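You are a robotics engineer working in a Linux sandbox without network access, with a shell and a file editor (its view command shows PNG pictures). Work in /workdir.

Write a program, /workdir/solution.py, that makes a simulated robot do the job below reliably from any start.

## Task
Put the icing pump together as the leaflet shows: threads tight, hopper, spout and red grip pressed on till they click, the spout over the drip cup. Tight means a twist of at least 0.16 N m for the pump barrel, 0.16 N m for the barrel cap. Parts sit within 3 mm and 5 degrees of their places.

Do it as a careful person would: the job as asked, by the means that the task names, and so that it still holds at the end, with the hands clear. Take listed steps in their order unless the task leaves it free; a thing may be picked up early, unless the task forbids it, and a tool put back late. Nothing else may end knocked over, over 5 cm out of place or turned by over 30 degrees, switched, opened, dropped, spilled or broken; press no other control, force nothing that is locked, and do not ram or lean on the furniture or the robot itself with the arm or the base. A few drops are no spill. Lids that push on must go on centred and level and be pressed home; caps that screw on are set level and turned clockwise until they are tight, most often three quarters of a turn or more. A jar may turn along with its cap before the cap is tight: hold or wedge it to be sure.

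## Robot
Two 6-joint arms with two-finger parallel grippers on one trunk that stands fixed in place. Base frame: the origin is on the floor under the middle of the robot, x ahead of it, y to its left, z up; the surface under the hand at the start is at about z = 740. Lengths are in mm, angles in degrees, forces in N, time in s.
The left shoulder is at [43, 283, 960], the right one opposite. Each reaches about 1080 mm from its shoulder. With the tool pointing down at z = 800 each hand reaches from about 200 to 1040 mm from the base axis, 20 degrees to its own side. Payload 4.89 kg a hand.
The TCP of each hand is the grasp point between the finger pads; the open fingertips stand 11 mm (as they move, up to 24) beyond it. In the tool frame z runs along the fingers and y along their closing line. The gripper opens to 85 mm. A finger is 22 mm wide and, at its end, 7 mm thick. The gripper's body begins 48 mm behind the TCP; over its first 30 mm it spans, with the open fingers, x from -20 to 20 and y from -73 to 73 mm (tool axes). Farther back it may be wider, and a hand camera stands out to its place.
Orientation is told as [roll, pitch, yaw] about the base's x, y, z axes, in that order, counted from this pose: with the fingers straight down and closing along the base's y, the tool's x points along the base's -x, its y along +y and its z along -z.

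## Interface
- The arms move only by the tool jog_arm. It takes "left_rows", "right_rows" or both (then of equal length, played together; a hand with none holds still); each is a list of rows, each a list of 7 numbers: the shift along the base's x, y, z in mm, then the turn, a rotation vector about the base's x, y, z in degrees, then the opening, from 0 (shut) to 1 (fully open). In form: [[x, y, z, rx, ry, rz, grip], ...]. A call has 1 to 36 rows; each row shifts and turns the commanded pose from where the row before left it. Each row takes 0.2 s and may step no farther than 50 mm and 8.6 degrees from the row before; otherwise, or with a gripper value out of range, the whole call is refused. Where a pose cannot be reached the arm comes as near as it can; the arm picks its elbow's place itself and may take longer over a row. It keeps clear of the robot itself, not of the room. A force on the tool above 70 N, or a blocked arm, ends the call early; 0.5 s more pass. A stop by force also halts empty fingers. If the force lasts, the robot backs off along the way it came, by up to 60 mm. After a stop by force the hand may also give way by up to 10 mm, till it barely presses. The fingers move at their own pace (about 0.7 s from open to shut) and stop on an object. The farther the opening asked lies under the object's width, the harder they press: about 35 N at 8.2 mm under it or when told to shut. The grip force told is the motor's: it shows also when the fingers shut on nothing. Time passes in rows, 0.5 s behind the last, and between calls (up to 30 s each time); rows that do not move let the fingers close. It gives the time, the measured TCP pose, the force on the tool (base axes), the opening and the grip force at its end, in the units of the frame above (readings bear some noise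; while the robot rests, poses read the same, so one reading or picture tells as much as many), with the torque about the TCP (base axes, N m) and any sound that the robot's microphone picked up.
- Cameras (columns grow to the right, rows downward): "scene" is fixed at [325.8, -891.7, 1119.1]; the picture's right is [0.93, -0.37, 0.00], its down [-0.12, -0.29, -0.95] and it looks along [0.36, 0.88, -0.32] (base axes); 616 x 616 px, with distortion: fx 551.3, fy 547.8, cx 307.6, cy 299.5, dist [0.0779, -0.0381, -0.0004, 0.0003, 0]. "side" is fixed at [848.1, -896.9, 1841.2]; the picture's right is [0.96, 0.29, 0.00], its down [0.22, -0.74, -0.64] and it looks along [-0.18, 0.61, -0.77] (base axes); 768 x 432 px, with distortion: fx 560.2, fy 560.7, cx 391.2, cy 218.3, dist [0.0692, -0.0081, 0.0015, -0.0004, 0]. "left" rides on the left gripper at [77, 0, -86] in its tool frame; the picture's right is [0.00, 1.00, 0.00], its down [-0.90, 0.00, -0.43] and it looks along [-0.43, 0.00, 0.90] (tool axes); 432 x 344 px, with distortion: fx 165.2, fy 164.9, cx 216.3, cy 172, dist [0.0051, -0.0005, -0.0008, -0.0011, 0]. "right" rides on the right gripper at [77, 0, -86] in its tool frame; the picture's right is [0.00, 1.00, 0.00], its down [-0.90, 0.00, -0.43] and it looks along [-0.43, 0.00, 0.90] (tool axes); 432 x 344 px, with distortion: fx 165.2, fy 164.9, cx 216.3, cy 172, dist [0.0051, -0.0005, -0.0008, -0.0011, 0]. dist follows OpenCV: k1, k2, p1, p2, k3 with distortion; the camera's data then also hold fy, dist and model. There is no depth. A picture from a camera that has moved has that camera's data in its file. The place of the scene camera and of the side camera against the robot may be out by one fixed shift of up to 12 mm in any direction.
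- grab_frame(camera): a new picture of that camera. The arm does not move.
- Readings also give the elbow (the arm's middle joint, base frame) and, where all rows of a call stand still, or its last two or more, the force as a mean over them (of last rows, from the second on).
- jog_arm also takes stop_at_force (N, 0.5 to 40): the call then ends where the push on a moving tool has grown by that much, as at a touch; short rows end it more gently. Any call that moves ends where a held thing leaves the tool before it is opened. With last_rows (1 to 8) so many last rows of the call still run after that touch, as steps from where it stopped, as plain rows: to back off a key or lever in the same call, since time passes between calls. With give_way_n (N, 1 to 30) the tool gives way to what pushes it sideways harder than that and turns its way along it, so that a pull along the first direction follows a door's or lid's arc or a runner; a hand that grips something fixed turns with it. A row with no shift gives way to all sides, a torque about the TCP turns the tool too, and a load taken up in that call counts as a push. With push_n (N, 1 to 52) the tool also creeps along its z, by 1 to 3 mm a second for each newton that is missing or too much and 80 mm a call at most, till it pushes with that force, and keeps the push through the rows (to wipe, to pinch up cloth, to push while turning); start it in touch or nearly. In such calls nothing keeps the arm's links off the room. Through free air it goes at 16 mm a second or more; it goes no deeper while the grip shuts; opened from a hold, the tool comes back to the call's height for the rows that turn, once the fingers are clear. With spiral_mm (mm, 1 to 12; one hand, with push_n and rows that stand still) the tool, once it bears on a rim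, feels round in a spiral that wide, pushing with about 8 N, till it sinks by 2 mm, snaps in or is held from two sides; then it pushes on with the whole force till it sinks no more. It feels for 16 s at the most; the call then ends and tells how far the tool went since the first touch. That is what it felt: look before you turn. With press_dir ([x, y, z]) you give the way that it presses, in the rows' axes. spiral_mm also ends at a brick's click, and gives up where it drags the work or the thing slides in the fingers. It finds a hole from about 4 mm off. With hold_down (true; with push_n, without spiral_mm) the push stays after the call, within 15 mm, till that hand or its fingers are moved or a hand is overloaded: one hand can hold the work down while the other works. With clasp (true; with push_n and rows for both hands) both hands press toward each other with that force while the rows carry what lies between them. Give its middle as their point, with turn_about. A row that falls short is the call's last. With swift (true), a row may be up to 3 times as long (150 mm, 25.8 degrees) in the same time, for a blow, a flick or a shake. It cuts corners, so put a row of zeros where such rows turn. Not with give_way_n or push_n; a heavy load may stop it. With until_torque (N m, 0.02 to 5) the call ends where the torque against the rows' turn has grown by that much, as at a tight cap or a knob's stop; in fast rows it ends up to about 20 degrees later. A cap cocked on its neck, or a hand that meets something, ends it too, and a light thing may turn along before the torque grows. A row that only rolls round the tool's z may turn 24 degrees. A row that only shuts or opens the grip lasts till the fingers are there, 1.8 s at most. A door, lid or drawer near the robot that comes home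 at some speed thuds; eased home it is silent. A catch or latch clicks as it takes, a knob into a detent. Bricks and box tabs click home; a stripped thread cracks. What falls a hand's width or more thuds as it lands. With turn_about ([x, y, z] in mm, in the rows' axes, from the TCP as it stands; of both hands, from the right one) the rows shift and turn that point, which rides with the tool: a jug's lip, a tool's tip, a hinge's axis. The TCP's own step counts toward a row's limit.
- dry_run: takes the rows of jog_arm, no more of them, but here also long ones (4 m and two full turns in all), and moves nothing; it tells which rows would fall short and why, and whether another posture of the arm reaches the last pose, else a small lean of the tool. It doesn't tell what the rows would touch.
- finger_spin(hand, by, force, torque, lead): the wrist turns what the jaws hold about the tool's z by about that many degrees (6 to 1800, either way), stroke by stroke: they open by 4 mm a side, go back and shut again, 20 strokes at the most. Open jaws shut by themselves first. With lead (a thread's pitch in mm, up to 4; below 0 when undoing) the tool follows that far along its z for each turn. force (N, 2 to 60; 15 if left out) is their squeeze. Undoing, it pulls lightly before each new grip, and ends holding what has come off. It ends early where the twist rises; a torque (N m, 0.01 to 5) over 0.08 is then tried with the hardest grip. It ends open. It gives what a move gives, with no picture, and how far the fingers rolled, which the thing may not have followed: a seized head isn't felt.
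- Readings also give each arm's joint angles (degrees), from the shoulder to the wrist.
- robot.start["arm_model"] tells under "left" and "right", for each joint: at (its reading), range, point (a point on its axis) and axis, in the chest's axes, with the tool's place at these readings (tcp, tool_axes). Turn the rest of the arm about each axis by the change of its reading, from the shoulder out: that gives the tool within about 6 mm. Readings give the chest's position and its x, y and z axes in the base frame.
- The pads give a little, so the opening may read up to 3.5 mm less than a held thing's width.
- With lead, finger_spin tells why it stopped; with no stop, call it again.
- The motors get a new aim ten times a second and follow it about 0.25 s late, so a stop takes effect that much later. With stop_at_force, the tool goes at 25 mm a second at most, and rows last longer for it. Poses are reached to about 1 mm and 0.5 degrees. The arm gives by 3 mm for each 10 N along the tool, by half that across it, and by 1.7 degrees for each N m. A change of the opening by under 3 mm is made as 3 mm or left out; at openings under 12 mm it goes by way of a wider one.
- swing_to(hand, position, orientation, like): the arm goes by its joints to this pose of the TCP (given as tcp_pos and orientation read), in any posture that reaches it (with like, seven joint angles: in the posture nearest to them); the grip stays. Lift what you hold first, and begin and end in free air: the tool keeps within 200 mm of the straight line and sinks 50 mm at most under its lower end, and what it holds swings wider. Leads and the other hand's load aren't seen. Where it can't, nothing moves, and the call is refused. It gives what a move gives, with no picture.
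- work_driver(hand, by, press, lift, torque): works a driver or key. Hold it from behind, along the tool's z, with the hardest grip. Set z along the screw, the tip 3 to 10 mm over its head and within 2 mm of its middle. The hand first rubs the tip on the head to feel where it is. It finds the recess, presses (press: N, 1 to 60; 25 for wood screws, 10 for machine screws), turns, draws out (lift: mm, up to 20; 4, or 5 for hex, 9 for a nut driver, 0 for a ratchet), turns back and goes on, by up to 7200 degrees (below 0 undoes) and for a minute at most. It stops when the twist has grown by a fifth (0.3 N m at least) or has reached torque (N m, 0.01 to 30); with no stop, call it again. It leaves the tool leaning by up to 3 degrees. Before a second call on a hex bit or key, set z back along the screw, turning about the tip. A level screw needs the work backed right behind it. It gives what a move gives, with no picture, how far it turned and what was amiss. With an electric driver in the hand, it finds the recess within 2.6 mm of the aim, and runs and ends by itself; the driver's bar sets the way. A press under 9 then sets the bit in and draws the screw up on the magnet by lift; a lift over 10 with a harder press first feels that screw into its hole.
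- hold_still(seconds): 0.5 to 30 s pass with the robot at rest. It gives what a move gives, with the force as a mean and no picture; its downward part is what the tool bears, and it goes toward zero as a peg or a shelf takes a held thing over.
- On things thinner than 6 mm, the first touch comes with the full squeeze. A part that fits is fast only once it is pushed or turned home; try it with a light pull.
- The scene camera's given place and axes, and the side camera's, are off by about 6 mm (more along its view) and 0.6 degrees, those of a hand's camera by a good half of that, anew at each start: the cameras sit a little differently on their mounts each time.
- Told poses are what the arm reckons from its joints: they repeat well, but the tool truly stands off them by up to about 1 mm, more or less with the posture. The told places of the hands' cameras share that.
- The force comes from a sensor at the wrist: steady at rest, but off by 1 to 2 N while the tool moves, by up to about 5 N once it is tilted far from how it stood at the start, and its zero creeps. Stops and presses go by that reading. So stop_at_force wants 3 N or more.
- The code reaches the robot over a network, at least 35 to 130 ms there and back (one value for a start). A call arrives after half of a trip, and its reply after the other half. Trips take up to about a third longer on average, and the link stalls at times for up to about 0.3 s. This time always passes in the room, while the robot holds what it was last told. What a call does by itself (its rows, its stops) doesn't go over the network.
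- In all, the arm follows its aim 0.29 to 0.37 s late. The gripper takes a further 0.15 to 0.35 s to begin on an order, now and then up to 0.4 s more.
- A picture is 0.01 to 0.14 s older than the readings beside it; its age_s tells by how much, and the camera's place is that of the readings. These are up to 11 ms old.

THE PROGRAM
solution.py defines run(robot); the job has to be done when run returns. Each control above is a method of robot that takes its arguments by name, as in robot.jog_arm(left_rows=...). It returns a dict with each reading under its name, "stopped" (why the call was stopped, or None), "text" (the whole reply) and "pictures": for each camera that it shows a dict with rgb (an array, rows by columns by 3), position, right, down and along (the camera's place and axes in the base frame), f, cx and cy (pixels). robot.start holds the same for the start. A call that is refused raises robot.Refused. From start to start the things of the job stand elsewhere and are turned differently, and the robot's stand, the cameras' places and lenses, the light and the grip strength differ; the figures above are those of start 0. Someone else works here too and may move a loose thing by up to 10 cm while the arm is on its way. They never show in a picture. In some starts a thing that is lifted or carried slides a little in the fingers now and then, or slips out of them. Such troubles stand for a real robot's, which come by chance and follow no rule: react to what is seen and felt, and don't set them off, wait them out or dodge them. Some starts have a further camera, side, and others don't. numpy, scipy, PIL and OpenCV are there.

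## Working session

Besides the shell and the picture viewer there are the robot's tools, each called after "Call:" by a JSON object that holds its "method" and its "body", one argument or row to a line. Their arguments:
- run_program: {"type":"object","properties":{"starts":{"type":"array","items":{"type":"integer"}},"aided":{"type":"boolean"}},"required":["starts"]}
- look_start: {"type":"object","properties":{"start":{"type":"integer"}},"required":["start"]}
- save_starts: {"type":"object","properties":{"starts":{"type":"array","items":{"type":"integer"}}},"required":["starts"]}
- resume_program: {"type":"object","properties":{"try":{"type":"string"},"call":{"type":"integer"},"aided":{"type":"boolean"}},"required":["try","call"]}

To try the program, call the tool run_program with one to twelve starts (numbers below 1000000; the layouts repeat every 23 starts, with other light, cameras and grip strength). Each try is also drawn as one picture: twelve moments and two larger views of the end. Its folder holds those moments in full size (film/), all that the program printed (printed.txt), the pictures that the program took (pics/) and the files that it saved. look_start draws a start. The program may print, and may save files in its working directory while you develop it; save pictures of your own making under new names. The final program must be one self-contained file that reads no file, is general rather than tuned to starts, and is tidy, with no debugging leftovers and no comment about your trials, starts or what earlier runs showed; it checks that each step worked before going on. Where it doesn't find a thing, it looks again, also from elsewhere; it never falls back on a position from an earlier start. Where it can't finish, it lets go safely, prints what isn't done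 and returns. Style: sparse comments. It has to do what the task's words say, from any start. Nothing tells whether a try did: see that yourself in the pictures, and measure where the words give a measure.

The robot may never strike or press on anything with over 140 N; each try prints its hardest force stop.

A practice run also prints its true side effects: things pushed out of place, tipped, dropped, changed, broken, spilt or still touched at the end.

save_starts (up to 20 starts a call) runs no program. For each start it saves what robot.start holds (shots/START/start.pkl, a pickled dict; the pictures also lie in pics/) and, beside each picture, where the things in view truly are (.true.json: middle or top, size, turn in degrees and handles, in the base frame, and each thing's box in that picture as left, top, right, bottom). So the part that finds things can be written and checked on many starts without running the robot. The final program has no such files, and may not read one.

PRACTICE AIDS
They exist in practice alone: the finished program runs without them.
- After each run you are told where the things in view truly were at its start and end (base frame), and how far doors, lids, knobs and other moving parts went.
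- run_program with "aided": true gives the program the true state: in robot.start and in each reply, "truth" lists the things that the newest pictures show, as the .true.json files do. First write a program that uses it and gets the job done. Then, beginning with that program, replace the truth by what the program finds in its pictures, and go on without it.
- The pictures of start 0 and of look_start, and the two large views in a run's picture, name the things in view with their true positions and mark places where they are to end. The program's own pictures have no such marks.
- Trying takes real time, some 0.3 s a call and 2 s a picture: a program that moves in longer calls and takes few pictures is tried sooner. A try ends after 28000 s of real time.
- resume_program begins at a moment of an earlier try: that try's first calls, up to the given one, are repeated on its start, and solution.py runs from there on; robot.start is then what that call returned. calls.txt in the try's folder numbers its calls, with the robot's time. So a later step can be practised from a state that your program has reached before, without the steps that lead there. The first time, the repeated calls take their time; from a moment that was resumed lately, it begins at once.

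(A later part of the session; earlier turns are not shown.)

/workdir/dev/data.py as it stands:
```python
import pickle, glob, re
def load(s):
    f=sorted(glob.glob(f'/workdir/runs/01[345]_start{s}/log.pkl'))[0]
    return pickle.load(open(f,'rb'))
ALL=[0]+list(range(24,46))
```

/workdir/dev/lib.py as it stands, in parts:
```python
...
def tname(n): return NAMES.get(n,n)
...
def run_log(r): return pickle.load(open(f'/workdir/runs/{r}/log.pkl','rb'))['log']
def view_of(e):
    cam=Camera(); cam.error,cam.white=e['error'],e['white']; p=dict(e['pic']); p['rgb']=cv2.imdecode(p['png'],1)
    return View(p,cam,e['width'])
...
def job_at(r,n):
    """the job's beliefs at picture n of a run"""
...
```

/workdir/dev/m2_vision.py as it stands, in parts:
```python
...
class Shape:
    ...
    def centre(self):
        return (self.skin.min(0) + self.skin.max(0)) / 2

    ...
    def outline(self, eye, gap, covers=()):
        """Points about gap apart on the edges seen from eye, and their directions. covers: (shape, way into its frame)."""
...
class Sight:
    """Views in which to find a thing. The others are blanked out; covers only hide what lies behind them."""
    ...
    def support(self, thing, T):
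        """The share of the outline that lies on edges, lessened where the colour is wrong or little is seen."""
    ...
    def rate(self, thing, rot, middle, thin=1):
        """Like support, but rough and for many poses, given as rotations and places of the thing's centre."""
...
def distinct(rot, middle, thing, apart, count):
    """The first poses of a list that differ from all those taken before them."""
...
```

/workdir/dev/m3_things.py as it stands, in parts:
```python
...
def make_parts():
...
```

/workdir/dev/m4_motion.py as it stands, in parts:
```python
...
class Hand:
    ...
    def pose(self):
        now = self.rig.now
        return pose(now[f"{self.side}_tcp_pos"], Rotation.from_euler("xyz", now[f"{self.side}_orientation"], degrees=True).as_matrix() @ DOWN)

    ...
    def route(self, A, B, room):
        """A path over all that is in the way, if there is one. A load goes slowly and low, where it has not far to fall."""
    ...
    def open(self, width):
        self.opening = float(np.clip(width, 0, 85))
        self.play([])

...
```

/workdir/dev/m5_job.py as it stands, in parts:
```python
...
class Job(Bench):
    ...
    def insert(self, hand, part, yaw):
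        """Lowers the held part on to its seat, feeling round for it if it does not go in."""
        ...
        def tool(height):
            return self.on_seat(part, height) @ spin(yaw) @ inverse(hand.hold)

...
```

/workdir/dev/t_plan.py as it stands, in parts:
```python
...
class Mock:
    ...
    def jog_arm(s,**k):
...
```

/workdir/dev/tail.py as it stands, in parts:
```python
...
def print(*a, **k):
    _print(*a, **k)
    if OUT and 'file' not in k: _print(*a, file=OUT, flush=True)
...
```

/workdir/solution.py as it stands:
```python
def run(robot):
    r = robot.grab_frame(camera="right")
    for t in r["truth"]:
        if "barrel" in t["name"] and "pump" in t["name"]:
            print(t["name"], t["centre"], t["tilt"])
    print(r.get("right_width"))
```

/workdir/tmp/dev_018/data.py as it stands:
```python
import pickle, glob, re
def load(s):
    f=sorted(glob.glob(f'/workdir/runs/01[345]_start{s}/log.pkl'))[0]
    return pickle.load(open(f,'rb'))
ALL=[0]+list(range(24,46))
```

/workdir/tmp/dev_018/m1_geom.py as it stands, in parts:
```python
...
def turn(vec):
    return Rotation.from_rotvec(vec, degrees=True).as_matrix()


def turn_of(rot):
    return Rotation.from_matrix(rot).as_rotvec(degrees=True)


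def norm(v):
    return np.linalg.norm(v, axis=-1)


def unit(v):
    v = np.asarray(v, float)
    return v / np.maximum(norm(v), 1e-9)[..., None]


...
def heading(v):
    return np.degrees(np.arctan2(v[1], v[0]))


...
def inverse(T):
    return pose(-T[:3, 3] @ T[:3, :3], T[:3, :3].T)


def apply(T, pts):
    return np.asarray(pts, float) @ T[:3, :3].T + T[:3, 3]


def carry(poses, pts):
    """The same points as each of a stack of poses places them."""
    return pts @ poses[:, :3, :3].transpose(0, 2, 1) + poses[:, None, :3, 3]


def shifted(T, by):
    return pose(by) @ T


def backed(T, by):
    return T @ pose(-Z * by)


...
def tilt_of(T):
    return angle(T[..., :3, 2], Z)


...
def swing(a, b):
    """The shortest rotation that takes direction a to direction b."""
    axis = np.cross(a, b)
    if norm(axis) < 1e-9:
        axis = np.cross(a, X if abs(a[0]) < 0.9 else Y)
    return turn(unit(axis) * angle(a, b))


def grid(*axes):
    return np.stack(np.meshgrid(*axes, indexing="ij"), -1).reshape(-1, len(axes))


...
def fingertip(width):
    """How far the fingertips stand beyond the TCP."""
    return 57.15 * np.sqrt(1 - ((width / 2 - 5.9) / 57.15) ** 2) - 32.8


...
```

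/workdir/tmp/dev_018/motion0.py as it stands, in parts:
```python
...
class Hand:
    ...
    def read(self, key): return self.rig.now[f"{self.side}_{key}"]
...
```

```bash
cd /workdir && cat > tmp/t_path.py <<'E'
import sys; sys.path.insert(0,'/workdir/dev')
from lib import *
job,pics=job_at('024_start235',42); e=pics[42]; hand=job.hands[0]; part=job.parts['barrel']
p41=pics[41]; 
hand.held,hand.hold=part,e['hold']; hand.opening=0; job.rig.now['right_width']=39
A=shifted(backed(p41['tool'],-50),Z*10); B=e['tool']
print(A,B)
room=job.room(); path=hand.route(A,B,room)
for T in [A]+path:
    P=T@hand.hold; pts=apply(P,part.shape.skin)
    print(T[:3,3].round(),'yaw %.0f'%heading(T[:3,0]),'tilt %.0f'%tilt_of(P),'floor gap %.1f'%job.floor.gap(pts),'cloud %.1f'%room.tree.query(pts)[0].min(), apply(inverse(job.base.pose),P[:3,3]).round())
E
python tmp/t_path.py
```

```text
[[   0.35    0.94   -0.    438.96]
 [   0.94   -0.35   -0.   -209.43]
 [  -0.     -0.     -1.    823.1 ]
 [   0.      0.      0.      1.  ]] [[  0.88  -0.47   0.   575.  ]
 [ -0.47  -0.88   0.    76.9 ]
 [  0.    -0.    -1.   894.4 ]
 [  0.     0.     0.     1.  ]]
[ 439. -209.  823.] yaw 70 tilt 1 floor gap 10.5 cloud 75.1 [-248. -156.   11.]
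[ 439. -209.  823.] yaw 70 tilt 1 floor gap 10.5 cloud 75.1 [-248. -156.   11.]
[ 443. -201.  823.] yaw 78 tilt 0 floor gap 10.0 cloud 70.9 [-240. -151.   10.]
[ 447. -192.  823.] yaw 85 tilt 0 floor gap 10.0 cloud 66.7 [-232. -145.   10.]
[ 451. -183.  823.] yaw 93 tilt 0 floor gap 10.0 cloud 62.4 [-225. -140.   10.]
[ 455. -175.  823.] yaw 101 tilt 0 floor gap 10.0 cloud 58.2 [-217. -134.   10.]
[ 460. -166.  823.] yaw 109 tilt 0 floor gap 10.0 cloud 53.9 [-209. -129.   10.]
[ 464. -157.  823.] yaw 117 tilt 0 floor gap 10.0 cloud 49.7 [-201. -123.   10.]
[ 468. -149.  823.] yaw 125 tilt 0 floor gap 10.0 cloud 45.5 [-193. -117.   10.]
[ 472. -140.  823.] yaw 133 tilt 0 floor gap 10.0 cloud 42.1 [-185. -112.   10.]
[ 476. -131.  823.] yaw 141 tilt 0 floor gap 10.0 cloud 32.8 [-177. -106.   10.]
[ 480. -123.  823.] yaw 149 tilt 0 floor gap 10.0 cloud 23.2 [-169. -100.   10.]
[ 484. -114.  834.] yaw 157 tilt 0 floor gap 21.0 cloud 14.8 [-161.  -95.   21.]
[ 488. -105.  839.] yaw 165 tilt 0 floor gap 26.5 cloud 12.0 [-154.  -89.   27.]
[493. -97. 839.] yaw 173 tilt 0 floor gap 11.2 cloud 11.3 [-146.  -83.   27.]
[497. -88. 839.] yaw -179 tilt 0 floor gap 11.2 cloud 13.2 [-138.  -77.   27.]
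[501. -79. 839.] yaw -171 tilt 0 floor gap 11.2 cloud 13.2 [-130.  -72.   27.]
[505. -71. 839.] yaw -163 tilt 0 floor gap 11.1 cloud 11.4 [-122.  -66.   27.]
[509. -62. 839.] yaw -155 tilt 0 floor gap 11.1 cloud 11.2 [-114.  -60.   27.]
[513. -53. 839.] yaw -147 tilt 0 floor gap 11.1 cloud 13.1 [-107.  -54.   27.]
[517. -45. 839.] yaw -139 tilt 0 floor gap 11.1 cloud 15.2 [-99. -49.  27.]
[521. -36. 841.] yaw -131 tilt 0 floor gap 13.1 cloud 20.5 [-91. -43.  29.]
[526. -27. 861.] yaw -123 tilt 0 floor gap 33.1 cloud 14.9 [-83. -37.  49.]
[530. -19. 872.] yaw -116 tilt 0 floor gap 44.1 cloud 15.7 [-76. -31.  60.]
[534. -10. 874.] yaw -108 tilt 0 floor gap 46.1 cloud 15.2 [-68. -26.  62.]
[538.  -1. 894.] yaw -100 tilt 0 floor gap 32.8 cloud 14.8 [-60. -20.  82.]
[542.   7. 894.] yaw -92 tilt 0 floor gap 32.8 cloud 13.2 [-52. -14.  82.]
[546.  16. 894.] yaw -84 tilt 0 floor gap 32.7 cloud 13.0 [-45.  -9.  82.]
[550.  25. 894.] yaw -76 tilt 0 floor gap 32.7 cloud 14.3 [-37.  -3.  82.]
[554.  34. 889.] yaw -68 tilt 0 floor gap 27.2 cloud 15.5 [-29.   3.  76.]
[559.  42. 883.] yaw -60 tilt 0 floor gap 21.7 cloud 11.9 [-22.   8.  71.]
[563.  51. 883.] yaw -52 tilt 0 floor gap 21.6 cloud 11.7 [-14.  14.  71.]
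[567.  60. 883.] yaw -44 tilt 0 floor gap 21.6 cloud 11.7 [-6. 20. 71.]
[571.  68. 883.] yaw -36 tilt 0 floor gap 21.6 cloud 11.6 [ 1. 25. 71.]
[575.  77. 894.] yaw -28 tilt 0 floor gap 33.0 cloud 22.9 [ 9. 31. 82.]
[575.  77. 894.] yaw -28 tilt 0 floor gap 33.0 cloud 22.9 [ 9. 31. 82.]
```

```bash
cd /workdir && cat >> tmp/t_path.py <<'E'
rows=[[*(b[:3,3]-a[:3,3]),*turn_of(b[:3,:3]@a[:3,:3].T),0] for a,b in zip([A]+path,path)]
open('/workdir/tmp/rows.py','w').write('ROWS='+repr(np.array(rows).round(3).tolist())+'\n')
E
python tmp/t_path.py >/dev/null; cat tmp/rows.py > solution.py; cat >> solution.py <<'E'
def show(robot, tag):
    r = robot.grab_frame(camera="right")
    for t in r["truth"]:
        if "pump barrel" in t["name"]:
            print(tag, t["centre"], t["tilt"])
def run(robot):
    print(robot.start["right_tcp_pos"], robot.start["right_orientation"])
    show(robot, "start")
    for a, b in ((0, 9), (9, 18), (18, 27), (27, 35)):
        r = robot.jog_arm(right_rows=ROWS[a:b]); print(r["stopped"], r["right_tcp_pos"], r["right_force"], r.get("heard"), r["time_s"])
        show(robot, b)
E
```

```text
(no output)
```

Call:
{"method": "resume_program", "body": {
  "try": "024_start235",
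  "call": 100,
  "aided": true
}}

```text
start 235: the program ran to its end; ended at 277 s after 9 calls; force stops 0; side effects: pump barrel is still touched; picture: runs/026_start235/film.png
truly, at the start (base frame, mm): pump base middle [582.0, 46.0, 777.0], turned 29.0 degrees; inlet valve middle [584.0, 223.0, 769.0], turned 21.0 degrees; outlet valve middle [681.0, 215.0, 769.0], turned 29.0 degrees; gasket ring middle [665.0, 325.0, 754.0], turned -90.0 degrees; hopper lid middle [555.0, 383.0, 765.0], turned 163.0 degrees; drip cup middle [742.0, 246.0, 765.0], turned -4.0 degrees; piston middle [713.0, -174.0, 800.0], turned -170.0 degrees; stroke collar middle [537.0, -335.0, 757.0], turned 2.0 degrees; hopper middle [750.0, 400.0, 794.0], turned -90.0 degrees; pump barrel middle [656.0, -426.0, 767.0], turned -61.0 degrees; barrel cap middle [817.0, -395.0, 755.0], turned -80.0 degrees; plunger grip middle [552.0, -452.0, 755.0], turned 67.0 degrees; spout middle [823.0, -301.0, 758.0], turned 58.0 degrees; barrel board middle [675.0, -280.0, 756.0], turned -90.0 degrees; hopper board middle [675.0, 340.0, 751.0], turned -90.0 degrees
truly, at the end (base frame, mm): pump base middle [582.0, 46.0, 777.0], turned 29.0 degrees; inlet valve middle [584.0, 223.0, 769.0], turned 21.0 degrees; outlet valve middle [681.0, 215.0, 769.0], turned 29.0 degrees; gasket ring middle [665.0, 325.0, 754.0], turned -90.0 degrees; hopper lid middle [555.0, 383.0, 765.0], turned 163.0 degrees; drip cup middle [742.0, 246.0, 765.0], turned -4.0 degrees; piston middle [713.0, -174.0, 800.0], turned -170.0 degrees; stroke collar middle [537.0, -335.0, 757.0], turned 2.0 degrees; hopper middle [750.0, 400.0, 794.0], turned -90.0 degrees; pump barrel middle [595.0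, 67.0, 853.0], turned 28.0 degrees; barrel cap middle [817.0, -395.0, 755.0], turned -80.0 degrees; plunger grip middle [552.0, -452.0, 755.0], turned 67.0 degrees; spout middle [823.0, -301.0, 758.0], turned 58.0 degrees; hopper board middle [675.0, 340.0, 751.0], turned -90.0 degrees; pump leaflet middle [942.0, 61.0, 873.0], turned -89.0 degrees; barrel board middle [675.0, -280.0, 756.0], turned -90.0 degrees
[439.0, -209.8, 822.1] [0.1, 0.3, -110.3]
start [439.0, -210.0, 778.0] 0
None [472.3, -140.5, 821.2] [-0.3, -0.6, -0.9] None 268.0
9 [473.0, -141.0, 778.0] 0
None [508.6, -62.1, 838.2] [-1.1, -0.6, -0.2] None 271.3
18 [495.0, -72.0, 793.0] 35
None [545.8, 15.8, 893.6] [0.0, -0.6, -0.8] None 274.1
27 [549.0, -7.0, 852.0] 48
None [574.6, 77.2, 893.5] [-0.4, -0.1, -0.7] None 276.6
35 [595.0, 67.0, 853.0] 48
```

```bash
cd /workdir && cat > tmp/t_slide.py <<'E'
import sys,glob; sys.path.insert(0,'/workdir/dev')
from lib import *
P=make_parts()
for r in sorted(glob.glob('/workdir/runs/01[679]_*')+glob.glob('/workdir/runs/024_*')):
    if not os.path.exists(r+'/log.pkl'): continue
    L=run_log(r.split('/')[-1]); prev=None; out=[]; n=0
    for e in L:
        if e['kind']!='pic': continue
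        if e['held'] and not prev and e['truth']:
            th=P[e['held']]; t=[t for t in e['truth'] if t['name']==tname(e['held'])]; n+=1
            if t:
                T=e['tool']@e['hold']; c=apply(T,[0,-32.5,39.5] if th.name=='spout' else th.shape.centre); d=np.array(t[0]['centre'])-c
                if norm(d)>2.6 or abs(t[0]['tilt']-tilt_of(T))>4: out.append('%s %s dt%.0f tooltilt%.0f'%(th.name,(d@e['tool'][:3,:3]).round().astype(int),t[0]['tilt']-tilt_of(T),180-tilt_of(e['tool'])))
        prev=e['held']
    print(r[-12:],n,'; '.join(out))
E
python tmp/t_slide.py
```

```text
s/016_start0 14 
/016_start24 15 
/016_start25 17 spout [0 0 3] dt2 tooltilt0; lid [-1  1 -4] dt3 tooltilt0
/017_start17 15 
/017_start26 14 
/017_start27 16 
/017_start28 15 
/017_start30 14 
/017_start32 15 
/017_start34 15 
/017_start36 14 
/017_start41 1 
/017_start43 17 
/017_start44 17 collar [ 0  0 -1] dt120 tooltilt15; collar [ 0  0 -1] dt180 tooltilt0
/017_start45 15 
/019_start48 16 barrel [-24   0  -4] dt-0 tooltilt60
/019_start49 0 
/019_start50 16 
/019_start52 15 spout [0 1 2] dt1 tooltilt60
/019_start53 14 grip [-1  0  3] dt-0 tooltilt0; lid [ 0  0 -5] dt-0 tooltilt0
/019_start54 14 
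/019_start57 15 
/019_start59 14 barrel [3 1 0] dt2 tooltilt60
024_start230 14 
024_start231 17 collar [1 0 0] dt120 tooltilt15; collar [-1  0  1] dt180 tooltilt0
024_start235 19 barrel [18  0  3] dt42 tooltilt0; spout [ -7 -20  -2] dt28 tooltilt0; spout [-5  1  5] dt-0 tooltilt45
024_start239 15 
024_start240 14 grip [0 0 4] dt-0 tooltilt0; inlet valve [ 1 -1  5] dt-0 tooltilt0; spout [2 0 3] dt1 tooltilt60
024_start242 15 
024_start244 15 piston [1 0 5] dt-0 tooltilt0; spout [-15   0   0] dt1 tooltilt60; spout [-3  1  2] dt-0 tooltilt45; spout [2 0 4] dt3 tooltilt0
024_start245 16 barrel [2 1 2] dt2 tooltilt60; collar [ 3  0 -1] dt4 tooltilt50; hopper [ 1 -1 11] dt1 tooltilt0
024_start246 15 collar [1 0 0] dt120 tooltilt15; collar [0 0 0] dt179 tooltilt0
024_start249 15 spout [-2 -1  2] dt-0 tooltilt45
```

```bash
cd /workdir && cp tmp/sol_024.py solution.py && cat > tmp/mk_inhand.py <<'E'
import sys,glob; sys.path.insert(0,'/workdir/dev')
from lib import *
D=[]
for r in sorted(glob.glob('/workdir/runs/01[6789]_*')+glob.glob('/workdir/runs/024_*')):
    if not os.path.exists(r+'/log.pkl'): continue
    L=run_log(r.split('/')[-1]); prev=None; hold=None
    checked={e['pics'] for e in L if e['kind']=='est' and e['tag']=='in hand'}
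    for e in L:
        if e['kind']!='pic': continue
        if e['held'] and not prev: hold=e['hold']; k=0
        if e['held'] and e['truth'] and e['n'] in checked:
            t=[t for t in e['truth'] if t['name']==tname(e['held'])]
            if t: D.append(dict(run=r.split('/')[-1],n=e['n'],k=k,pic=e['pic'],tool=e['tool'],width=e['width'],error=e['error'],white=e['white'],name=e['held'],hold=hold,truth=t[0])); k+=1
        prev=e['held']
pickle.dump(D,open('/workdir/tmp/inhand.pkl','wb')); print(len(D), D[0]['truth'])
E
python tmp/mk_inhand.py; cat dev/t_hold.py | head -40
```

```text
717 {'name': 'pump barrel', 'centre': [480.0, -160.0, 819.0], 'size': [45.0, 45.0, 75.0], 'yaw': -105.0, 'tilt': 0, 'foot_top_z': [781.0, 856.0]}
exec(open('/workdir/dev/lib.py').read())
import glob,collections
P=make_parts(); R=collections.defaultdict(list)
def cen(n,T): return apply(T,[0,-32.5,39.5] if n=='spout' else P[n].shape.centre)
for f in sorted(glob.glob('/workdir/runs/01[67]_start*')):
    r=os.path.basename(f); L=run_log(r); pics={e['n']:e for e in L if e['kind']=='pic'}; seen=set()
    for e in L:
        if e['kind']!='est' or e['tag']!='in hand' or not e['truth']: continue
        p=pics[e['pics']]; n=e['name']; part=P[n]; v=view_of(p); S=Sight([v]); T=p['tool']@p['hold']; A=p['tool'][:3,:3]
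        ray=(apply(T,part.shape.centre)-v.eye)@A; B=A@turn(Y*np.degrees(np.arctan2(ray[0],ray[2])))
        out=[T]
        for slack,ax in (((4,.05,4,.05,5,.05),A),((4,.05,.5,.05,5,.05),B),((4,.05,.2,.05,5,.05),B),((4,.05,.2,.05,.5,.05),B)):
            fits=[S.fit(part,T,slack,(3,2,1.5,1.5),s,ax) for s in(0,10)]
            out.append(max(fits,key=lambda U:S.support(part,U)))
        t=e['truth']
        R[n].append(dict(run=r,err=[(cen(n,U)-t['centre'])@A for U in out],tilt=[tilt_of(U) for U in out],tt=t['tilt'],sup=[S.support(part,U) for U in out],
             d=[np.r_[(cen(n,U)-cen(n,T))@B,turn_of(U[:3,:3]@T[:3,:3].T)@A] for U in out],seat=tilt_of(T)<0.5 and tilt_of(p['tool'])>179))
pickle.dump(dict(R),open('/workdir/tmp/hold.pkl','wb'))
for n,rs in R.items():
    rs=[r for r in rs if r['seat']]; E=np.array([r['err'] for r in rs]); D=np.array([r['d'] for r in rs])
    print(n,len(rs))
    for k in range(5): print('   ',k,'x %5.2f±%.2f z %5.2f±%.2f'%(E[:,k,0].mean(),E[:,k,0].std(),E[:,k,2].mean(),E[:,k,2].std()),' across %5.2f±%.2f along %5.2f±%.2f rot %5.2f±%.2f'%(D[:,k,0].mean(),D[:,k,0].std(),D[:,k,2].mean(),D[:,k,2].std(),D[:,k,4].mean(),D[:,k,4].std()))
```

```bash
cd /workdir && cat > dev/t_hold2.py <<'E'
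exec(open('/workdir/dev/lib.py').read())
import collections
P=make_parts(); D=pickle.load(open('/workdir/tmp/inhand.pkl','rb')); half=int(sys.argv[1]); R=[]
def cen(n,T): return apply(T,[0,-32.5,39.5] if n=='spout' else P[n].shape.centre)
def old(S,v,part,tool,hold,width):
    T=tool@hold; ray=(apply(T,part.shape.centre)-v.eye)@tool[:3,:3]; axes=tool[:3,:3]@swing(Z,unit(ray*[1,0,1]))
    return max((S.fit(part,T,(4,.05,.5,.05,2,.05),(3,2,1.5,1.5),s,axes) for s in(0,10)),key=lambda U:S.support(part,U))
def new(S,v,part,tool,hold,width,slack=(1,.05,6,.05,3,.05)):
    down=unit(-tool[2,:3]*[1,0,1]); axes=tool[:3,:3]@swing(Z,down); pad=pose(Z*(fingertip(width)-10))
    moves=grid(np.arange(-60,61,5),np.arange(-4,28,1.5))
    poses=np.array([tool@pad@pose(rot=turn(Y*a))@pose(down*by)@inverse(pad)@hold for a,by in moves])
    rot,middle=poses[:,:3,:3],carry(poses,part.shape.centre[None])[:,0]
    order=np.argsort(-S.rate(part,rot,middle)/(1+(moves[:,0]/100)**2))
    starts=[tool@hold]+list(poses[order[distinct(rot[order],middle[order],part,4,4)]])
    fits=[S.fit(part,T,slack,(3,2,1.5,1.5),0,axes) for T in starts]
    return fits
for d in D[half::2]:
    part=P[d['name']]; v=view_of(d); S=Sight([v]); T=d['tool']@d['hold']; a=(S,v,part,d['tool'],d['hold'],d['width']); t=d['truth']; A=d['tool'][:3,:3]
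    out=[T,old(*a)]+new(*a)
    R.append(dict(run=d['run'],n=d['n'],k=d['k'],name=d['name'],err=[(cen(d['name'],U)-t['centre'])@A for U in out],tilt=[tilt_of(U) for U in out],tt=t['tilt'],sup=[S.support(part,U) for U in out],
      moved=[norm(apply(U,part.shape.hull)-apply(T,part.shape.hull)).max() for U in out],len=[len(part.shape.outline(apply(inverse(U),v.eye),2)[0]) for U in out],tooltilt=180-tilt_of(d['tool'])))
pickle.dump(R,open('/workdir/tmp/hold%d.pkl'%half,'wb'))
E
(python dev/t_hold2.py 0 & python dev/t_hold2.py 1; wait) && cat > tmp/ev.py <<'E'
import pickle,numpy as np,collections
np.set_printoptions(precision=2,suppress=True,linewidth=200)
R=sum((pickle.load(open('/workdir/tmp/hold%d.pkl'%h,'rb')) for h in(0,1)),[]); R.sort(key=lambda r:(r['run'],r['n']))
by=collections.defaultdict(list)
for r in R:
    e0=np.linalg.norm(r['err'][0][[0,2]]); dt=min(abs(r['tilt'][0]-r['tt']),abs(180-r['tilt'][0]-r['tt']))
    b=2+int(np.argmax(r['sup'][2:])); acc=lambda i:r['moved'][i]>1.5 and r['sup'][i]>max(.15,1.4*r['sup'][0])
    if e0<2.2 and dt<3: by[r['name']].append((r['sup'][0],r['sup'][b],acc(1),acc(b)))
    if e0>=2.2 or dt>=3 or acc(1) or acc(b):
        print(r['run'][-12:],r['n'],r['name'],'tt',round(r['tooltilt']),'| T',r['err'][0][[0,2]].round(1),'%.0f %.2f'%(r['tilt'][0]-r['tt'],r['sup'][0]),*['| %s %s %.0f %.2f'%('ACC' if acc(i) else '   ',r['err'][i][[0,2]].round(1),r['tilt'][i]-r['tt'],r['sup'][i]) for i in (1,b)])
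for n,v in by.items():
    v=np.array(v); print(n,len(v),'sup T',np.percentile(v[:,0],[0,10,50]),'best',np.percentile(v[:,1],[0,10,50]),'false',v[:,2:].sum(0))
E
python tmp/ev.py
```

```text
016_start0 126 hopper tt 0 | T [-2.1 -0.8] 0 0.27 |     [-1.2 -1.2] 0 0.37 |     [-1.2 -1.3] 0 0.37
016_start24 60 collar tt 55 | T [1.3 0.2] 0 0.04 | ACC [-0.1 -0.9] -1 0.67 | ACC [-0.  -1.1] -1 0.67
016_start25 87 inlet valve tt 55 | T [0.3 0.5] 0 0.28 | ACC [-0.8 -0.3] -2 0.55 | ACC [-0.9 -0.1] -2 0.55
016_start25 98 outlet valve tt 0 | T [ 0.9 -0.3] -1 0.21 |     [ 0.  -0.8] -0 0.35 | ACC [ 0.7 -1.8] -1 0.34
016_start25 163 spout tt 0 | T [-0.3 -2.9] -2 0.22 | ACC [ 1.3 -1.4] -0 0.41 | ACC [0.6 0.4] 0 0.41
016_start25 164 spout tt 2 | T [-1.9 -7.4] -2 0.14 | ACC [ 2.  -3.9] -2 0.39 | ACC [ 1.2 -1.5] -1 0.42
016_start25 165 spout tt 5 | T [-3.1 -7.5] 0 0.17 | ACC [-1.7 -6.1] 2 0.24 | ACC [-3.5  0.5] -0 0.30
016_start25 185 lid tt 0 | T [0.8 3.7] -3 0.20 | ACC [-0.   1.1] -1 0.56 | ACC [0.1 0.6] -1 0.58
017_start17 101 grip tt 35 | T [-0.5  1.1] -1 0.28 |     [-0.9  0.4] -0 0.42 | ACC [0.3 0.8] 6 0.49
017_start26 37 barrel tt 55 | T [0.6 0.3] -1 0.21 | ACC [-0.1 -0.7] -0 0.43 | ACC [-0.1  1.6] 1 0.42
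017_start26 48 piston tt 0 | T [-0.2  0.4] 0 0.31 | ACC [1.6 1.4] 0 0.49 | ACC [1.1 1.9] 0 0.48
017_start26 54 cap tt 0 | T [-0.1 -0.2] -3 0.20 | ACC [0.5 0.6] -2 0.36 | ACC [-0.2  1.6] -3 0.37
017_start26 61 collar tt 4 | T [-3.4  0.9] 4 0.11 | ACC [-2.2  1.7] 1 0.26 | ACC [-1.9  1.5] 1 0.30
017_start26 123 lid tt 0 | T [1.5 2. ] 0 0.32 |     [0.8 1.3] 0 0.52 |     [0.9 1.2] 0 0.52
017_start27 37 barrel tt 3 | T [-0.4 -0.7] -0 0.22 | ACC [ 0.9 -0.6] -1 0.45 | ACC [ 0.9 -0.6] -1 0.45
017_start28 135 hopper tt 0 | T [ 0.  -0.1] 0 0.22 | ACC [-1.4  0.7] 1 0.38 | ACC [-1.5  0.9] 1 0.38
017_start28 141 lid tt 0 | T [0.3 2.3] -1 0.25 | ACC [-0.2  0.3] -0 0.43 | ACC [ 0.2 -0.8] 1 0.46
017_start30 66 grip tt 0 | T [-1.8  0.4] 0 0.22 |     [-1.1  0.7] 1 0.32 | ACC [-4.   3.6] 15 0.33
017_start30 116 hopper tt 0 | T [ 0.9 -0.2] 0 0.20 | ACC [-0.6  0.6] 0 0.37 | ACC [-0.8  0.9] 0 0.37
017_start34 120 spout tt 60 | T [-1.  -2.2] -1 0.19 |     [-0.4 -1.9] 0 0.23 |     [ 5.8 -9.7] 1 0.23
017_start34 140 lid tt 0 | T [-0.5  2. ] 0 0.41 |     [-0.4  0.4] 0 0.56 | ACC [-0.3 -0.3] 0 0.58
017_start36 37 barrel tt 60 | T [-2.5 -0.3] -3 0.23 |     [-1.9  0.4] -2 0.37 | ACC [-0.1 -1.6] -3 0.38
017_start43 71 grip tt 60 | T [0.6 0.7] -1 0.40 |     [0.4 0.2] 0 0.54 | ACC [1.9 2.4] 33 0.56
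017_start43 112 spout tt 12 | T [-1.2  0. ] -4 0.29 | ACC [-1.3  0.7] -2 0.44 | ACC [-1.7  1.3] -2 0.45
017_start43 117 spout tt 45 | T [-1.2  0. ] 0 0.14 | ACC [-0.1  0.7] 0 0.44 |     [0.1 0.5] 0 0.44
017_start43 131 hopper tt 0 | T [ 0.6 -2.4] -1 0.26 | ACC [ 0.6 -0.3] -1 0.49 | ACC [0.5 0. ] -1 0.49
017_start44 60 collar tt 15 | T [0.  0.5] -120 0.26 |     [0.7 1.2] -117 0.29 | ACC [2.1 2.7] -104 0.38
017_start44 118 spout tt 60 | T [ 1.  -0.7] -1 0.17 |     [-0.4 -0.8] -1 0.42 | ACC [-0.5 -0.7] -1 0.42
017_start45 57 cap tt 0 | T [-0.2  0.2] 0 0.41 |     [-0.1  0.9] 0 0.57 | ACC [-0.7  1.7] 0 0.58
017_start45 115 spout tt 0 | T [-0.4  0. ] -1 0.19 |     [-0.1  0.4] -1 0.21 | ACC [-5.1 15.4] 1 0.28
017_start45 124 hopper tt 0 | T [ 0.6 -0.1] 0 0.25 |     [-0.5 -0. ] 0 0.35 | ACC [-0.5  0. ] 0 0.35
018_start0 308 outlet valve tt 60 | T [-0.7  0.8] 7 0.12 | ACC [-1.1  0.7] 3 0.22 | ACC [ 3.5 10.4] 27 0.44
018_start0 313 outlet valve tt 0 | T [0.2 0.1] -2 0.22 |     [-0. -0.] -2 0.22 | ACC [ 0.4 25.6] -1 0.32
018_start0 373 hopper tt 40 | T [-1.1 -0.4] -4 0.26 |     [-0.5 -1.6] -3 0.33 |     [ 0.2 -3.4] -3 0.35
018_start0 378 hopper tt 0 | T [ 1.3 -0.1] 0 0.20 |     [ 0.1 -1. ] 0 0.36 | ACC [ 0.3 -1.4] 0 0.37
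018_start24 270 hopper tt 20 | T [ 1.4 -0.9] -1 0.12 | ACC [-0.8 -0.5] -0 0.35 | ACC [-0.9 -0.2] -0 0.35
018_start29 44 barrel tt 60 | T [ 1.3 -0.4] 0 0.25 |     [ 0.3 -0.5] 1 0.40 | ACC [ 0.4 -0.6] 1 0.40
018_start29 76 cap tt 0 | T [0.4 0.3] -179 0.41 |     [0.9 0.3] -178 0.49 | ACC [-3.2 12.8] -157 0.59
018_start29 95 cap tt 0 | T [ 0.6 -0.8] -180 0.40 |     [ 0.2 -0.9] -179 0.54 | ACC [-3.2  9.5] -158 0.57
018_start29 179 hopper tt 45 | T [-1.6  0.5] -1 0.22 | ACC [-0.6  1.5] -0 0.51 | ACC [-0.6  1.6] -0 0.51
018_start31 44 barrel tt 60 | T [-1.   0.8] -1 0.23 |     [-1.3 -0.6] -1 0.51 | ACC [-1.  -0.9] -1 0.51
018_start31 84 cap tt 0 | T [-0.4  0.3] -180 0.32 |     [-0.9  0. ] -180 0.50 | ACC [-6.5 14.3] -156 0.54
018_start31 85 cap tt 0 | T [-0.1 -0. ] -180 0.32 |     [-0.6 -0.3] -180 0.50 | ACC [-6.5 14.5] -155 0.54
018_start31 93 cap tt 0 | T [0.5 0.5] -180 0.16 |     [-0.4  0. ] -180 0.41 | ACC [-4.8 13. ] -159 0.49
018_start31 94 cap tt 0 | T [0.2 1.7] -179 0.09 | ACC [-1.3  0.6] -178 0.40 | ACC [-2.4  5.4] -154 0.50
018_start31 95 cap tt 1 | T [-0.3  1.5] -179 0.09 | ACC [-1.6  0.4] -180 0.37 | ACC [-6.8 14.1] -156 0.51
018_start31 191 spout tt 0 | T [-1.9 -3. ] -3 0.10 | ACC [ 0.1 -1.3] -2 0.26 | ACC [-1.7  3.6] -1 0.26
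018_start33 104 grip tt 35 | T [-0.5 -1.1] -3 0.11 | ACC [-1.6 -1.3] -2 0.47 | ACC [-3.1 -1.8] 11 0.58
018_start33 109 grip tt 0 | T [-0.1  0.1] 0 0.22 |     [0.5 0.4] 1 0.45 | ACC [-0.6 -0.2] 20 0.46
018_start33 245 cup tt 0 | T [-0.2 -0.4] 0 0.00 |     [-0.5 -0.4] 0 0.07 | ACC [ 0.7 -4. ] 2 0.15
018_start33 273 spout tt 0 | T [-2.4 -5. ] -5 0.17 | ACC [-0.6 -3. ] -3 0.30 | ACC [-2.5  2.7] -1 0.38
018_start33 274 spout tt 2 | T [-3.3  1.7] -1 0.17 | ACC [0.4 4.9] -1 0.25 | ACC [-2.5 12.7] -3 0.27
018_start33 294 hopper tt 60 | T [-2.   2.1] -1 0.25 | ACC [-0.4  0.8] -1 0.40 | ACC [-0.4  0.6] -1 0.40
018_start35 171 outlet valve tt 0 | T [0.8 0.2] -2 0.16 |     [ 0.2 -0.1] -1 0.23 | ACC [ 4.5 20.4] -2 0.25
018_start35 194 cup tt 0 | T [-0.3 -0.4] -1 0.15 |     [ 0.8 -0.6] -1 0.45 | ACC [ 1.1 -0.9] -1 0.46
018_start35 255 spout tt 0 | T [-0.4  0.1] 0 0.15 | ACC [-0.3  1.2] 1 0.29 | ACC [-0.2  1.6] 0 0.30
018_start35 278 spout tt 0 | T [0.1 0.1] 0 0.14 |     [0.4 1. ] 1 0.30 | ACC [0.4 1.2] 1 0.31
018_start35 355 hopper tt 50 | T [-0.8  1.5] -2 0.24 | ACC [ 0.4 -0.8] -1 0.38 | ACC [ 0.8 -1.4] -1 0.40
018_start37 145 outlet valve tt 55 | T [0.7 0.1] 3 0.22 | ACC [-0.1 -0.4] 1 0.35 | ACC [ 4.1 10.8] 18 0.39
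018_start37 204 spout tt 0 | T [ 0.7 -4.7] -8 0.15 | ACC [ 2.6 -3.1] -6 0.22 | ACC [-0.7  6. ] -4 0.26
018_start37 210 spout tt 0 | T [ -0.2 -13.5] -1 0.19 | ACC [  3.3 -10.4] 1 0.27 | ACC [-0.6  4. ] 0 0.36
018_start37 211 spout tt 2 | T [ 3.8 -8.1] -4 0.14 |     [ 3.5 -8.3] -4 0.14 | ACC [-5.6  8.5] 4 0.30
018_start37 212 spout tt 2 | T [ -1.7 -11.9] -3 0.15 | ACC [ 2.5 -8.2] -3 0.30 | ACC [-0.3  1. ] -1 0.42
018_start37 213 spout tt 2 | T [ 3.8 -6.7] -4 0.13 | ACC [ 2.3 -8.1] 1 0.34 | ACC [-4.9  8.9] -0 0.40
018_start38 44 barrel tt 45 | T [ 1.  -1.7] 0 0.26 |     [1.  0.7] 1 0.36 | ACC [0.6 1.3] 1 0.39
018_start38 80 collar tt 0 | T [ 0.4 -0. ] -1 0.31 |     [-0.2 -0.6] 0 0.54 | ACC [ 0.4 -1.3] 1 0.55
018_start38 112 outlet valve tt 35 | T [-0.9 -0.4] 1 0.23 |     [-0.1  0.7] 1 0.33 | ACC [-0.7  1.7] 2 0.39
018_start38 166 hopper tt 25 | T [-2.5  1.1] -2 0.16 | ACC [ 0.  -0.5] -0 0.48 | ACC [ 0.2 -0.8] -1 0.49
018_start38 171 hopper tt 0 | T [-1.6 -0.4] -1 0.32 |     [-0.7 -0. ] -1 0.46 | ACC [-0.7 -0.1] -1 0.46
018_start39 393 spout tt 45 | T [-0.7 -0.6] -1 0.15 | ACC [0.2 0.1] -0 0.38 | ACC [0.3 0.1] -0 0.38
018_start39 398 spout tt 0 | T [ 1.2 -2.8] -2 0.19 | ACC [ 1.4 -2.6] 1 0.26 | ACC [0.5 0.1] 2 0.28
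018_start41 225 hopper tt 20 | T [ 1.6 -0. ] -1 0.16 | ACC [ 0.2 -0.2] -1 0.36 | ACC [ 0.2 -0.2] -1 0.36
018_start42 44 barrel tt 55 | T [ 0.6 -0.9] -1 0.41 | ACC [-0.2  0.4] -0 0.63 | ACC [-0.4  0.6] -0 0.64
018_start42 90 grip tt 40 | T [-1.5 -0.6] -0 0.26 | ACC [-0.8  0.5] 1 0.67 | ACC [-1.1  0.9] 1 0.68
018_start42 95 grip tt 40 | T [-1.3 -0.4] -1 0.19 | ACC [-0.4  0.3] 1 0.48 | ACC [-0.4  0.4] 1 0.51
018_start44 72 collar tt 15 | T [-0.7  0.3] -120 0.16 | ACC [0.3 1. ] -117 0.24 | ACC [1.6 2.3] -107 0.39
018_start44 84 collar tt 0 | T [-0.6 -0.2] 0 0.25 |     [0.3 0.1] 2 0.55 | ACC [ 0.6 -0.5] 3 0.56
018_start44 455 hopper tt 25 | T [-1.3  1. ] -3 0.18 | ACC [-0.8 -1.6] -1 0.40 | ACC [-0.4 -1.8] -1 0.42
019_start48 37 barrel tt 60 | T [24.2  3.5] 0 0.16 |     [19.9 -0.4] 2 0.22 | ACC [18.1  6.1] 4 0.23
019_start48 100 cup tt 0 | T [0.1 2. ] 0 0.14 | ACC [-1.2  0.2] 1 0.40 | ACC [-0.6 -0.6] 1 0.35
019_start50 42 barrel tt 45 | T [ 0.2 -0.7] -1 0.34 | ACC [1.1 0.5] 0 0.57 | ACC [1.1 0.7] 0 0.57
019_start50 136 hopper tt 0 | T [ 0.5 -0.9] 0 0.30 | ACC [-0.2  0.4] 1 0.46 | ACC [-0.3  0.5] 1 0.47
019_start52 37 barrel tt 50 | T [-1.6 -0.7] 0 0.24 | ACC [-0.1 -0. ] 2 0.52 | ACC [-0.1 -0.1] 2 0.52
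019_start52 58 collar tt 55 | T [-0.4  0.2] 1 0.31 |     [0.3 0.6] 0 0.56 | ACC [-6.  13.2] 4 0.64
019_start52 104 spout tt 60 | T [-0.4 -2.4] -1 0.17 |     [-0.2 -2.5] 0 0.20 |     [-7.9  2.2] 1 0.21
019_start52 117 hopper tt 0 | T [0.9 0. ] 0 0.20 | ACC [-0.5  0.2] 1 0.31 | ACC [-0.5  0.3] 1 0.31
019_start52 126 lid tt 0 | T [-1.   2.2] -1 0.24 | ACC [-1.   0.3] -0 0.34 | ACC [-0.5 -1.3] -0 0.40
019_start53 74 grip tt 0 | T [ 0.5 -3.1] 0 0.09 | ACC [ 1.6 -2.1] 1 0.30 | ACC [0.  0.1] 4 0.36
019_start53 122 hopper tt 0 | T [ 1.6 -0.9] 0 0.21 | ACC [-0.  1.] 0 0.43 | ACC [-0.1  1.2] 0 0.43
019_start53 127 lid tt 0 | T [0.1 4.5] 0 0.21 | ACC [-0.7  2. ] 1 0.58 | ACC [-0.5  1.5] 1 0.60
019_start54 90 cup tt 0 | T [0.1 0.5] 0 0.39 |     [ 0.1 -0.4] 1 0.63 | ACC [ 0.5 -0.9] 1 0.64
019_start57 42 barrel tt 45 | T [-1.2 -0.4] -1 0.20 | ACC [-0.4  0.1] 1 0.32 | ACC [-0.4  0.1] 1 0.32
019_start57 58 cap tt 0 | T [0.6 0.3] -2 0.14 | ACC [-0.8 -0.2] -0 0.49 | ACC [-1.2  0.3] -1 0.50
019_start57 69 grip tt 0 | T [-0.6  0.3] 0 0.34 |     [-1.1 -0. ] 1 0.53 | ACC [-1.3  0.3] 3 0.55
019_start57 83 outlet valve tt 0 | T [0.5 0.3] -1 0.25 |     [-0.7 -0.3] -0 0.38 | ACC [-1.5  0.8] 0 0.39
019_start57 104 spout tt 55 | T [-1.  -1.8] -1 0.16 | ACC [-0.4 -1.7] 1 0.22 | ACC [ 0.3 -3. ] 0 0.23
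019_start59 37 barrel tt 60 | T [-2.5  0. ] -2 0.24 | ACC [-0.3 -0.4] -0 0.34 | ACC [-1.  -0.6] -2 0.34
024_start230 53 cap tt 0 | T [ 0.1 -0.1] -1 0.35 |     [-0.7 -0. ] 0 0.52 | ACC [-1.4  0.9] -1 0.54
024_start230 99 spout tt 55 | T [-0.3 -1. ] 0 0.19 |     [-0.7 -0.6] 1 0.28 | ACC [-1.   0.1] 1 0.28
024_start231 100 cup tt 25 | T [ 0.2 -0.8] 0 0.13 |     [ 0.5 -0.7] 0 0.10 | ACC [-0.9 -3.6] 6 0.25
024_start231 131 hopper tt 0 | T [0.1 0.2] 0 0.27 | ACC [-1.   1.2] 0 0.38 | ACC [-1.1  1.4] 0 0.39
024_start235 42 barrel tt 0 | T [-18.4  -3.5] -42 0.08 |     [-15.6  -1.6] -42 0.14 | ACC [-0.7 -1. ] -0 0.50
024_start235 91 outlet valve tt 0 | T [0.5 0.5] -1 0.22 |     [-0.4 -0.1] -0 0.33 | ACC [ 0.3 -1.2] -1 0.33
024_start235 116 spout tt 8 | T [ 1.2 -1.4] -2 0.20 | ACC [ 0.6 -2. ] 2 0.35 | ACC [ 0.6 -2.9] 3 0.36
024_start235 126 spout tt 0 | T [6.9 1.8] -28 0.08 |     [7.  1.9] -27 0.10 | ACC [-5.3  4. ] -9 0.24
024_start235 127 spout tt 0 | T [5.4 4.9] -33 0.06 |     [6.2 5.6] -30 0.07 | ACC [-9.8 14.9] -13 0.21
024_start235 128 spout tt 0 | T [4.3 5.1] -34 0.06 |     [4.5 5.2] -33 0.07 | ACC [-10.4  13.4] -15 0.16
024_start235 129 spout tt 0 | T [1.5 0.7] -33 0.02 |     [1.9 1. ] -33 0.02 |     [-5.4 -8.3] -16 0.08
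024_start235 137 spout tt 45 | T [ 4.6 -5.4] 0 0.21 |     [ 5.  -5.1] 0 0.29 |     [ 5. -5.] 0 0.29
024_start239 72 inlet valve tt 60 | T [0.1 0. ] 1 0.25 | ACC [-1.  -0.8] -1 0.48 | ACC [-0.6 -1.3] -2 0.48
024_start239 109 spout tt 0 | T [-1.2 -0.6] 0 0.21 | ACC [-0.1  0.4] 0 0.33 | ACC [-0.7  2.1] 0 0.37
024_start240 37 barrel tt 55 | T [ 0.5 -2.4] -0 0.41 |     [ 0.2 -1.3] 0 0.53 |     [ 0. -1.] 0 0.54
024_start240 42 barrel tt 0 | T [-1.  -0.4] 0 0.24 | ACC [0.3 0.1] 1 0.39 | ACC [0.4 0. ] 1 0.39
024_start240 64 grip tt 0 | T [-0.3 -4. ] 0 0.01 | ACC [ 1.6 -2.2] 0 0.49 | ACC [ 0.4 -0.7] 1 0.53
024_start240 65 grip tt 0 | T [-0.2 -4.1] 0 0.02 | ACC [ 1.3 -2.4] 1 0.46 | ACC [-0.  -0.6] 1 0.50
024_start240 73 inlet valve tt 0 | T [-0.9 -4.6] 0 0.12 | ACC [ 1.  -3.2] 1 0.24 | ACC [-3.2  4.2] 0 0.31
024_start240 74 inlet valve tt 2 | T [ 2.5 -2.3] -7 0.06 |     [ 3.6 -1.5] -9 0.12 | ACC [-1.9  2.8] -0 0.26
024_start240 105 spout tt 60 | T [-2.3 -3. ] -1 0.13 |     [-1.2 -2.6] -1 0.21 | ACC [-0.8 -4.9] 3 0.25
024_start240 110 spout tt 0 | T [ 0.3 -0.2] 0 0.20 |     [ 0.7 -0. ] 1 0.23 | ACC [-2.9 16. ] 3 0.33
024_start240 125 hopper tt 0 | T [0.7 0.1] 0 0.23 | ACC [-0.5 -0.1] 1 0.35 | ACC [-0.5 -0.1] 1 0.35
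024_start240 130 lid tt 0 | T [0.4 0.4] -1 0.27 |     [-0.1 -0.8] 1 0.36 | ACC [ 0.1 -1.1] 2 0.38
024_start242 122 lid tt 0 | T [0.  0.4] 0 0.35 | ACC [0.5 1.3] 2 0.50 | ACC [0.4 1.5] 2 0.51
024_start244 47 piston tt 0 | T [-1.1 -4.6] 0 0.34 |     [ 0.9 -3.4] 1 0.47 |     [-0.2 -1.7] 1 0.47
024_start244 48 piston tt 0 | T [-0.7 -3.5] 0 0.31 | ACC [ 1.9 -2. ] 1 0.47 | ACC [0.4 0.5] 0 0.46
024_start244 72 grip tt 0 | T [-0.   0.3] 0 0.08 |     [-1.  -0.5] 0 0.51 | ACC [-0.7 -0.9] 0 0.52
024_start244 107 spout tt 60 | T [15.4  0.3] -1 0.08 |     [ 8.8 -4.8] 3 0.09 | ACC [-8.8 10.4] 8 0.16
024_start244 125 spout tt 45 | T [ 3.3 -1.8] 0 0.09 |     [ 2.2 -2.5] 0 0.29 |     [ 2.  -2.1] 0 0.30
024_start244 130 spout tt 0 | T [-2.  -4.3] -3 0.17 | ACC [ 1.8 -1.1] -2 0.35 | ACC [-1.1  6.7] -3 0.36
024_start245 37 barrel tt 60 | T [-2.  -2.5] -2 0.35 | ACC [-1.7 -1.5] -0 0.53 | ACC [-1.8 -1.4] 0 0.53
024_start245 65 collar tt 50 | T [-3.1  1.3] -4 0.24 |     [-3.8  0.7] -3 0.53 | ACC [-3.1 -0.3] -1 0.54
024_start245 70 collar tt 0 | T [-2.2  1.2] 0 0.42 |     [-1.6  1.3] 2 0.50 |     [-1.3  0.8] 3 0.52
024_start245 76 grip tt 0 | T [-1.  -0.4] 0 0.19 | ACC [-0.1  0.1] 2 0.37 | ACC [-0. -0.] 3 0.37
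024_start245 124 hopper tt 0 | T [ -0.6 -10.8] -1 0.09 |     [ 3.6 -5.4] 2 0.15 | ACC [-0.3  0.6] -1 0.31
024_start245 125 hopper tt 0 | T [ 3.  -8.7] -5 0.11 | ACC [ 2.4 -6.2] -2 0.21 | ACC [-0.1 -0.2] -0 0.37
024_start245 126 hopper tt 3 | T [ 2.9 -8.6] 1 0.14 | ACC [ 1.8 -6.4] -2 0.24 | ACC [-0.1 -0.9] -0 0.37
024_start245 127 hopper tt 3 | T [ 2.2 -8.8] 2 0.14 | ACC [ 2.  -7.5] 1 0.21 | ACC [-0.3 -0.5] 0 0.45
024_start246 58 collar tt 15 | T [-1.4 -0.1] -120 0.07 |     [-0.9  0.2] -122 0.06 | ACC [-1.5 -1.5] -115 0.19
024_start246 83 outlet valve tt 0 | T [0.6 0. ] -1 0.20 |     [ 0.1 -0.2] -1 0.25 | ACC [ 1.3 24.4] 1 0.34
024_start249 88 ring tt 0 | T [1.1 9.4] -20 0.10 | ACC [-0.5  8.3] -19 0.20 | ACC [-0.8  1.6] 5 0.47
024_start249 112 spout tt 45 | T [ 1.6 -2.4] 0 0.27 |     [ 1.2 -2.2] 1 0.33 |     [ 0.9 -1.8] 1 0.33
barrel 78 sup T [0.18 0.24 0.36] best [0.29 0.35 0.44] false [ 7. 10.]
piston 39 sup T [0.   0.29 0.38] best [0.13 0.33 0.42] false [1. 1.]
cap 54 sup T [0.09 0.25 0.42] best [0.35 0.47 0.55] false [ 4. 11.]
collar 47 sup T [0.04 0.22 0.42] best [0.14 0.35 0.54] false [2. 7.]
grip 42 sup T [0.08 0.19 0.38] best [0.33 0.4  0.48] false [ 4. 10.]
inlet valve 70 sup T [0.22 0.25 0.31] best [0.26 0.3  0.36] false [2. 2.]
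outlet valve 62 sup T [0.16 0.22 0.26] best [0.24 0.26 0.31] false [0. 7.]
ring 44 sup T [0.27 0.41 0.53] best [0.47 0.54 0.6 ] false [0. 0.]
cup 46 sup T [0.   0.1  0.32] best [0.08 0.18 0.41] false [1. 5.]
spout 98 sup T [0.14 0.19 0.32] best [0.22 0.31 0.39] false [ 6. 10.]
lid 33 sup T [0.2 0.3 0.4] best [0.27 0.37 0.51] false [1. 3.]
hopper 46 sup T [0.12 0.2  0.29] best [0.25 0.32 0.38] false [12. 15.]
```

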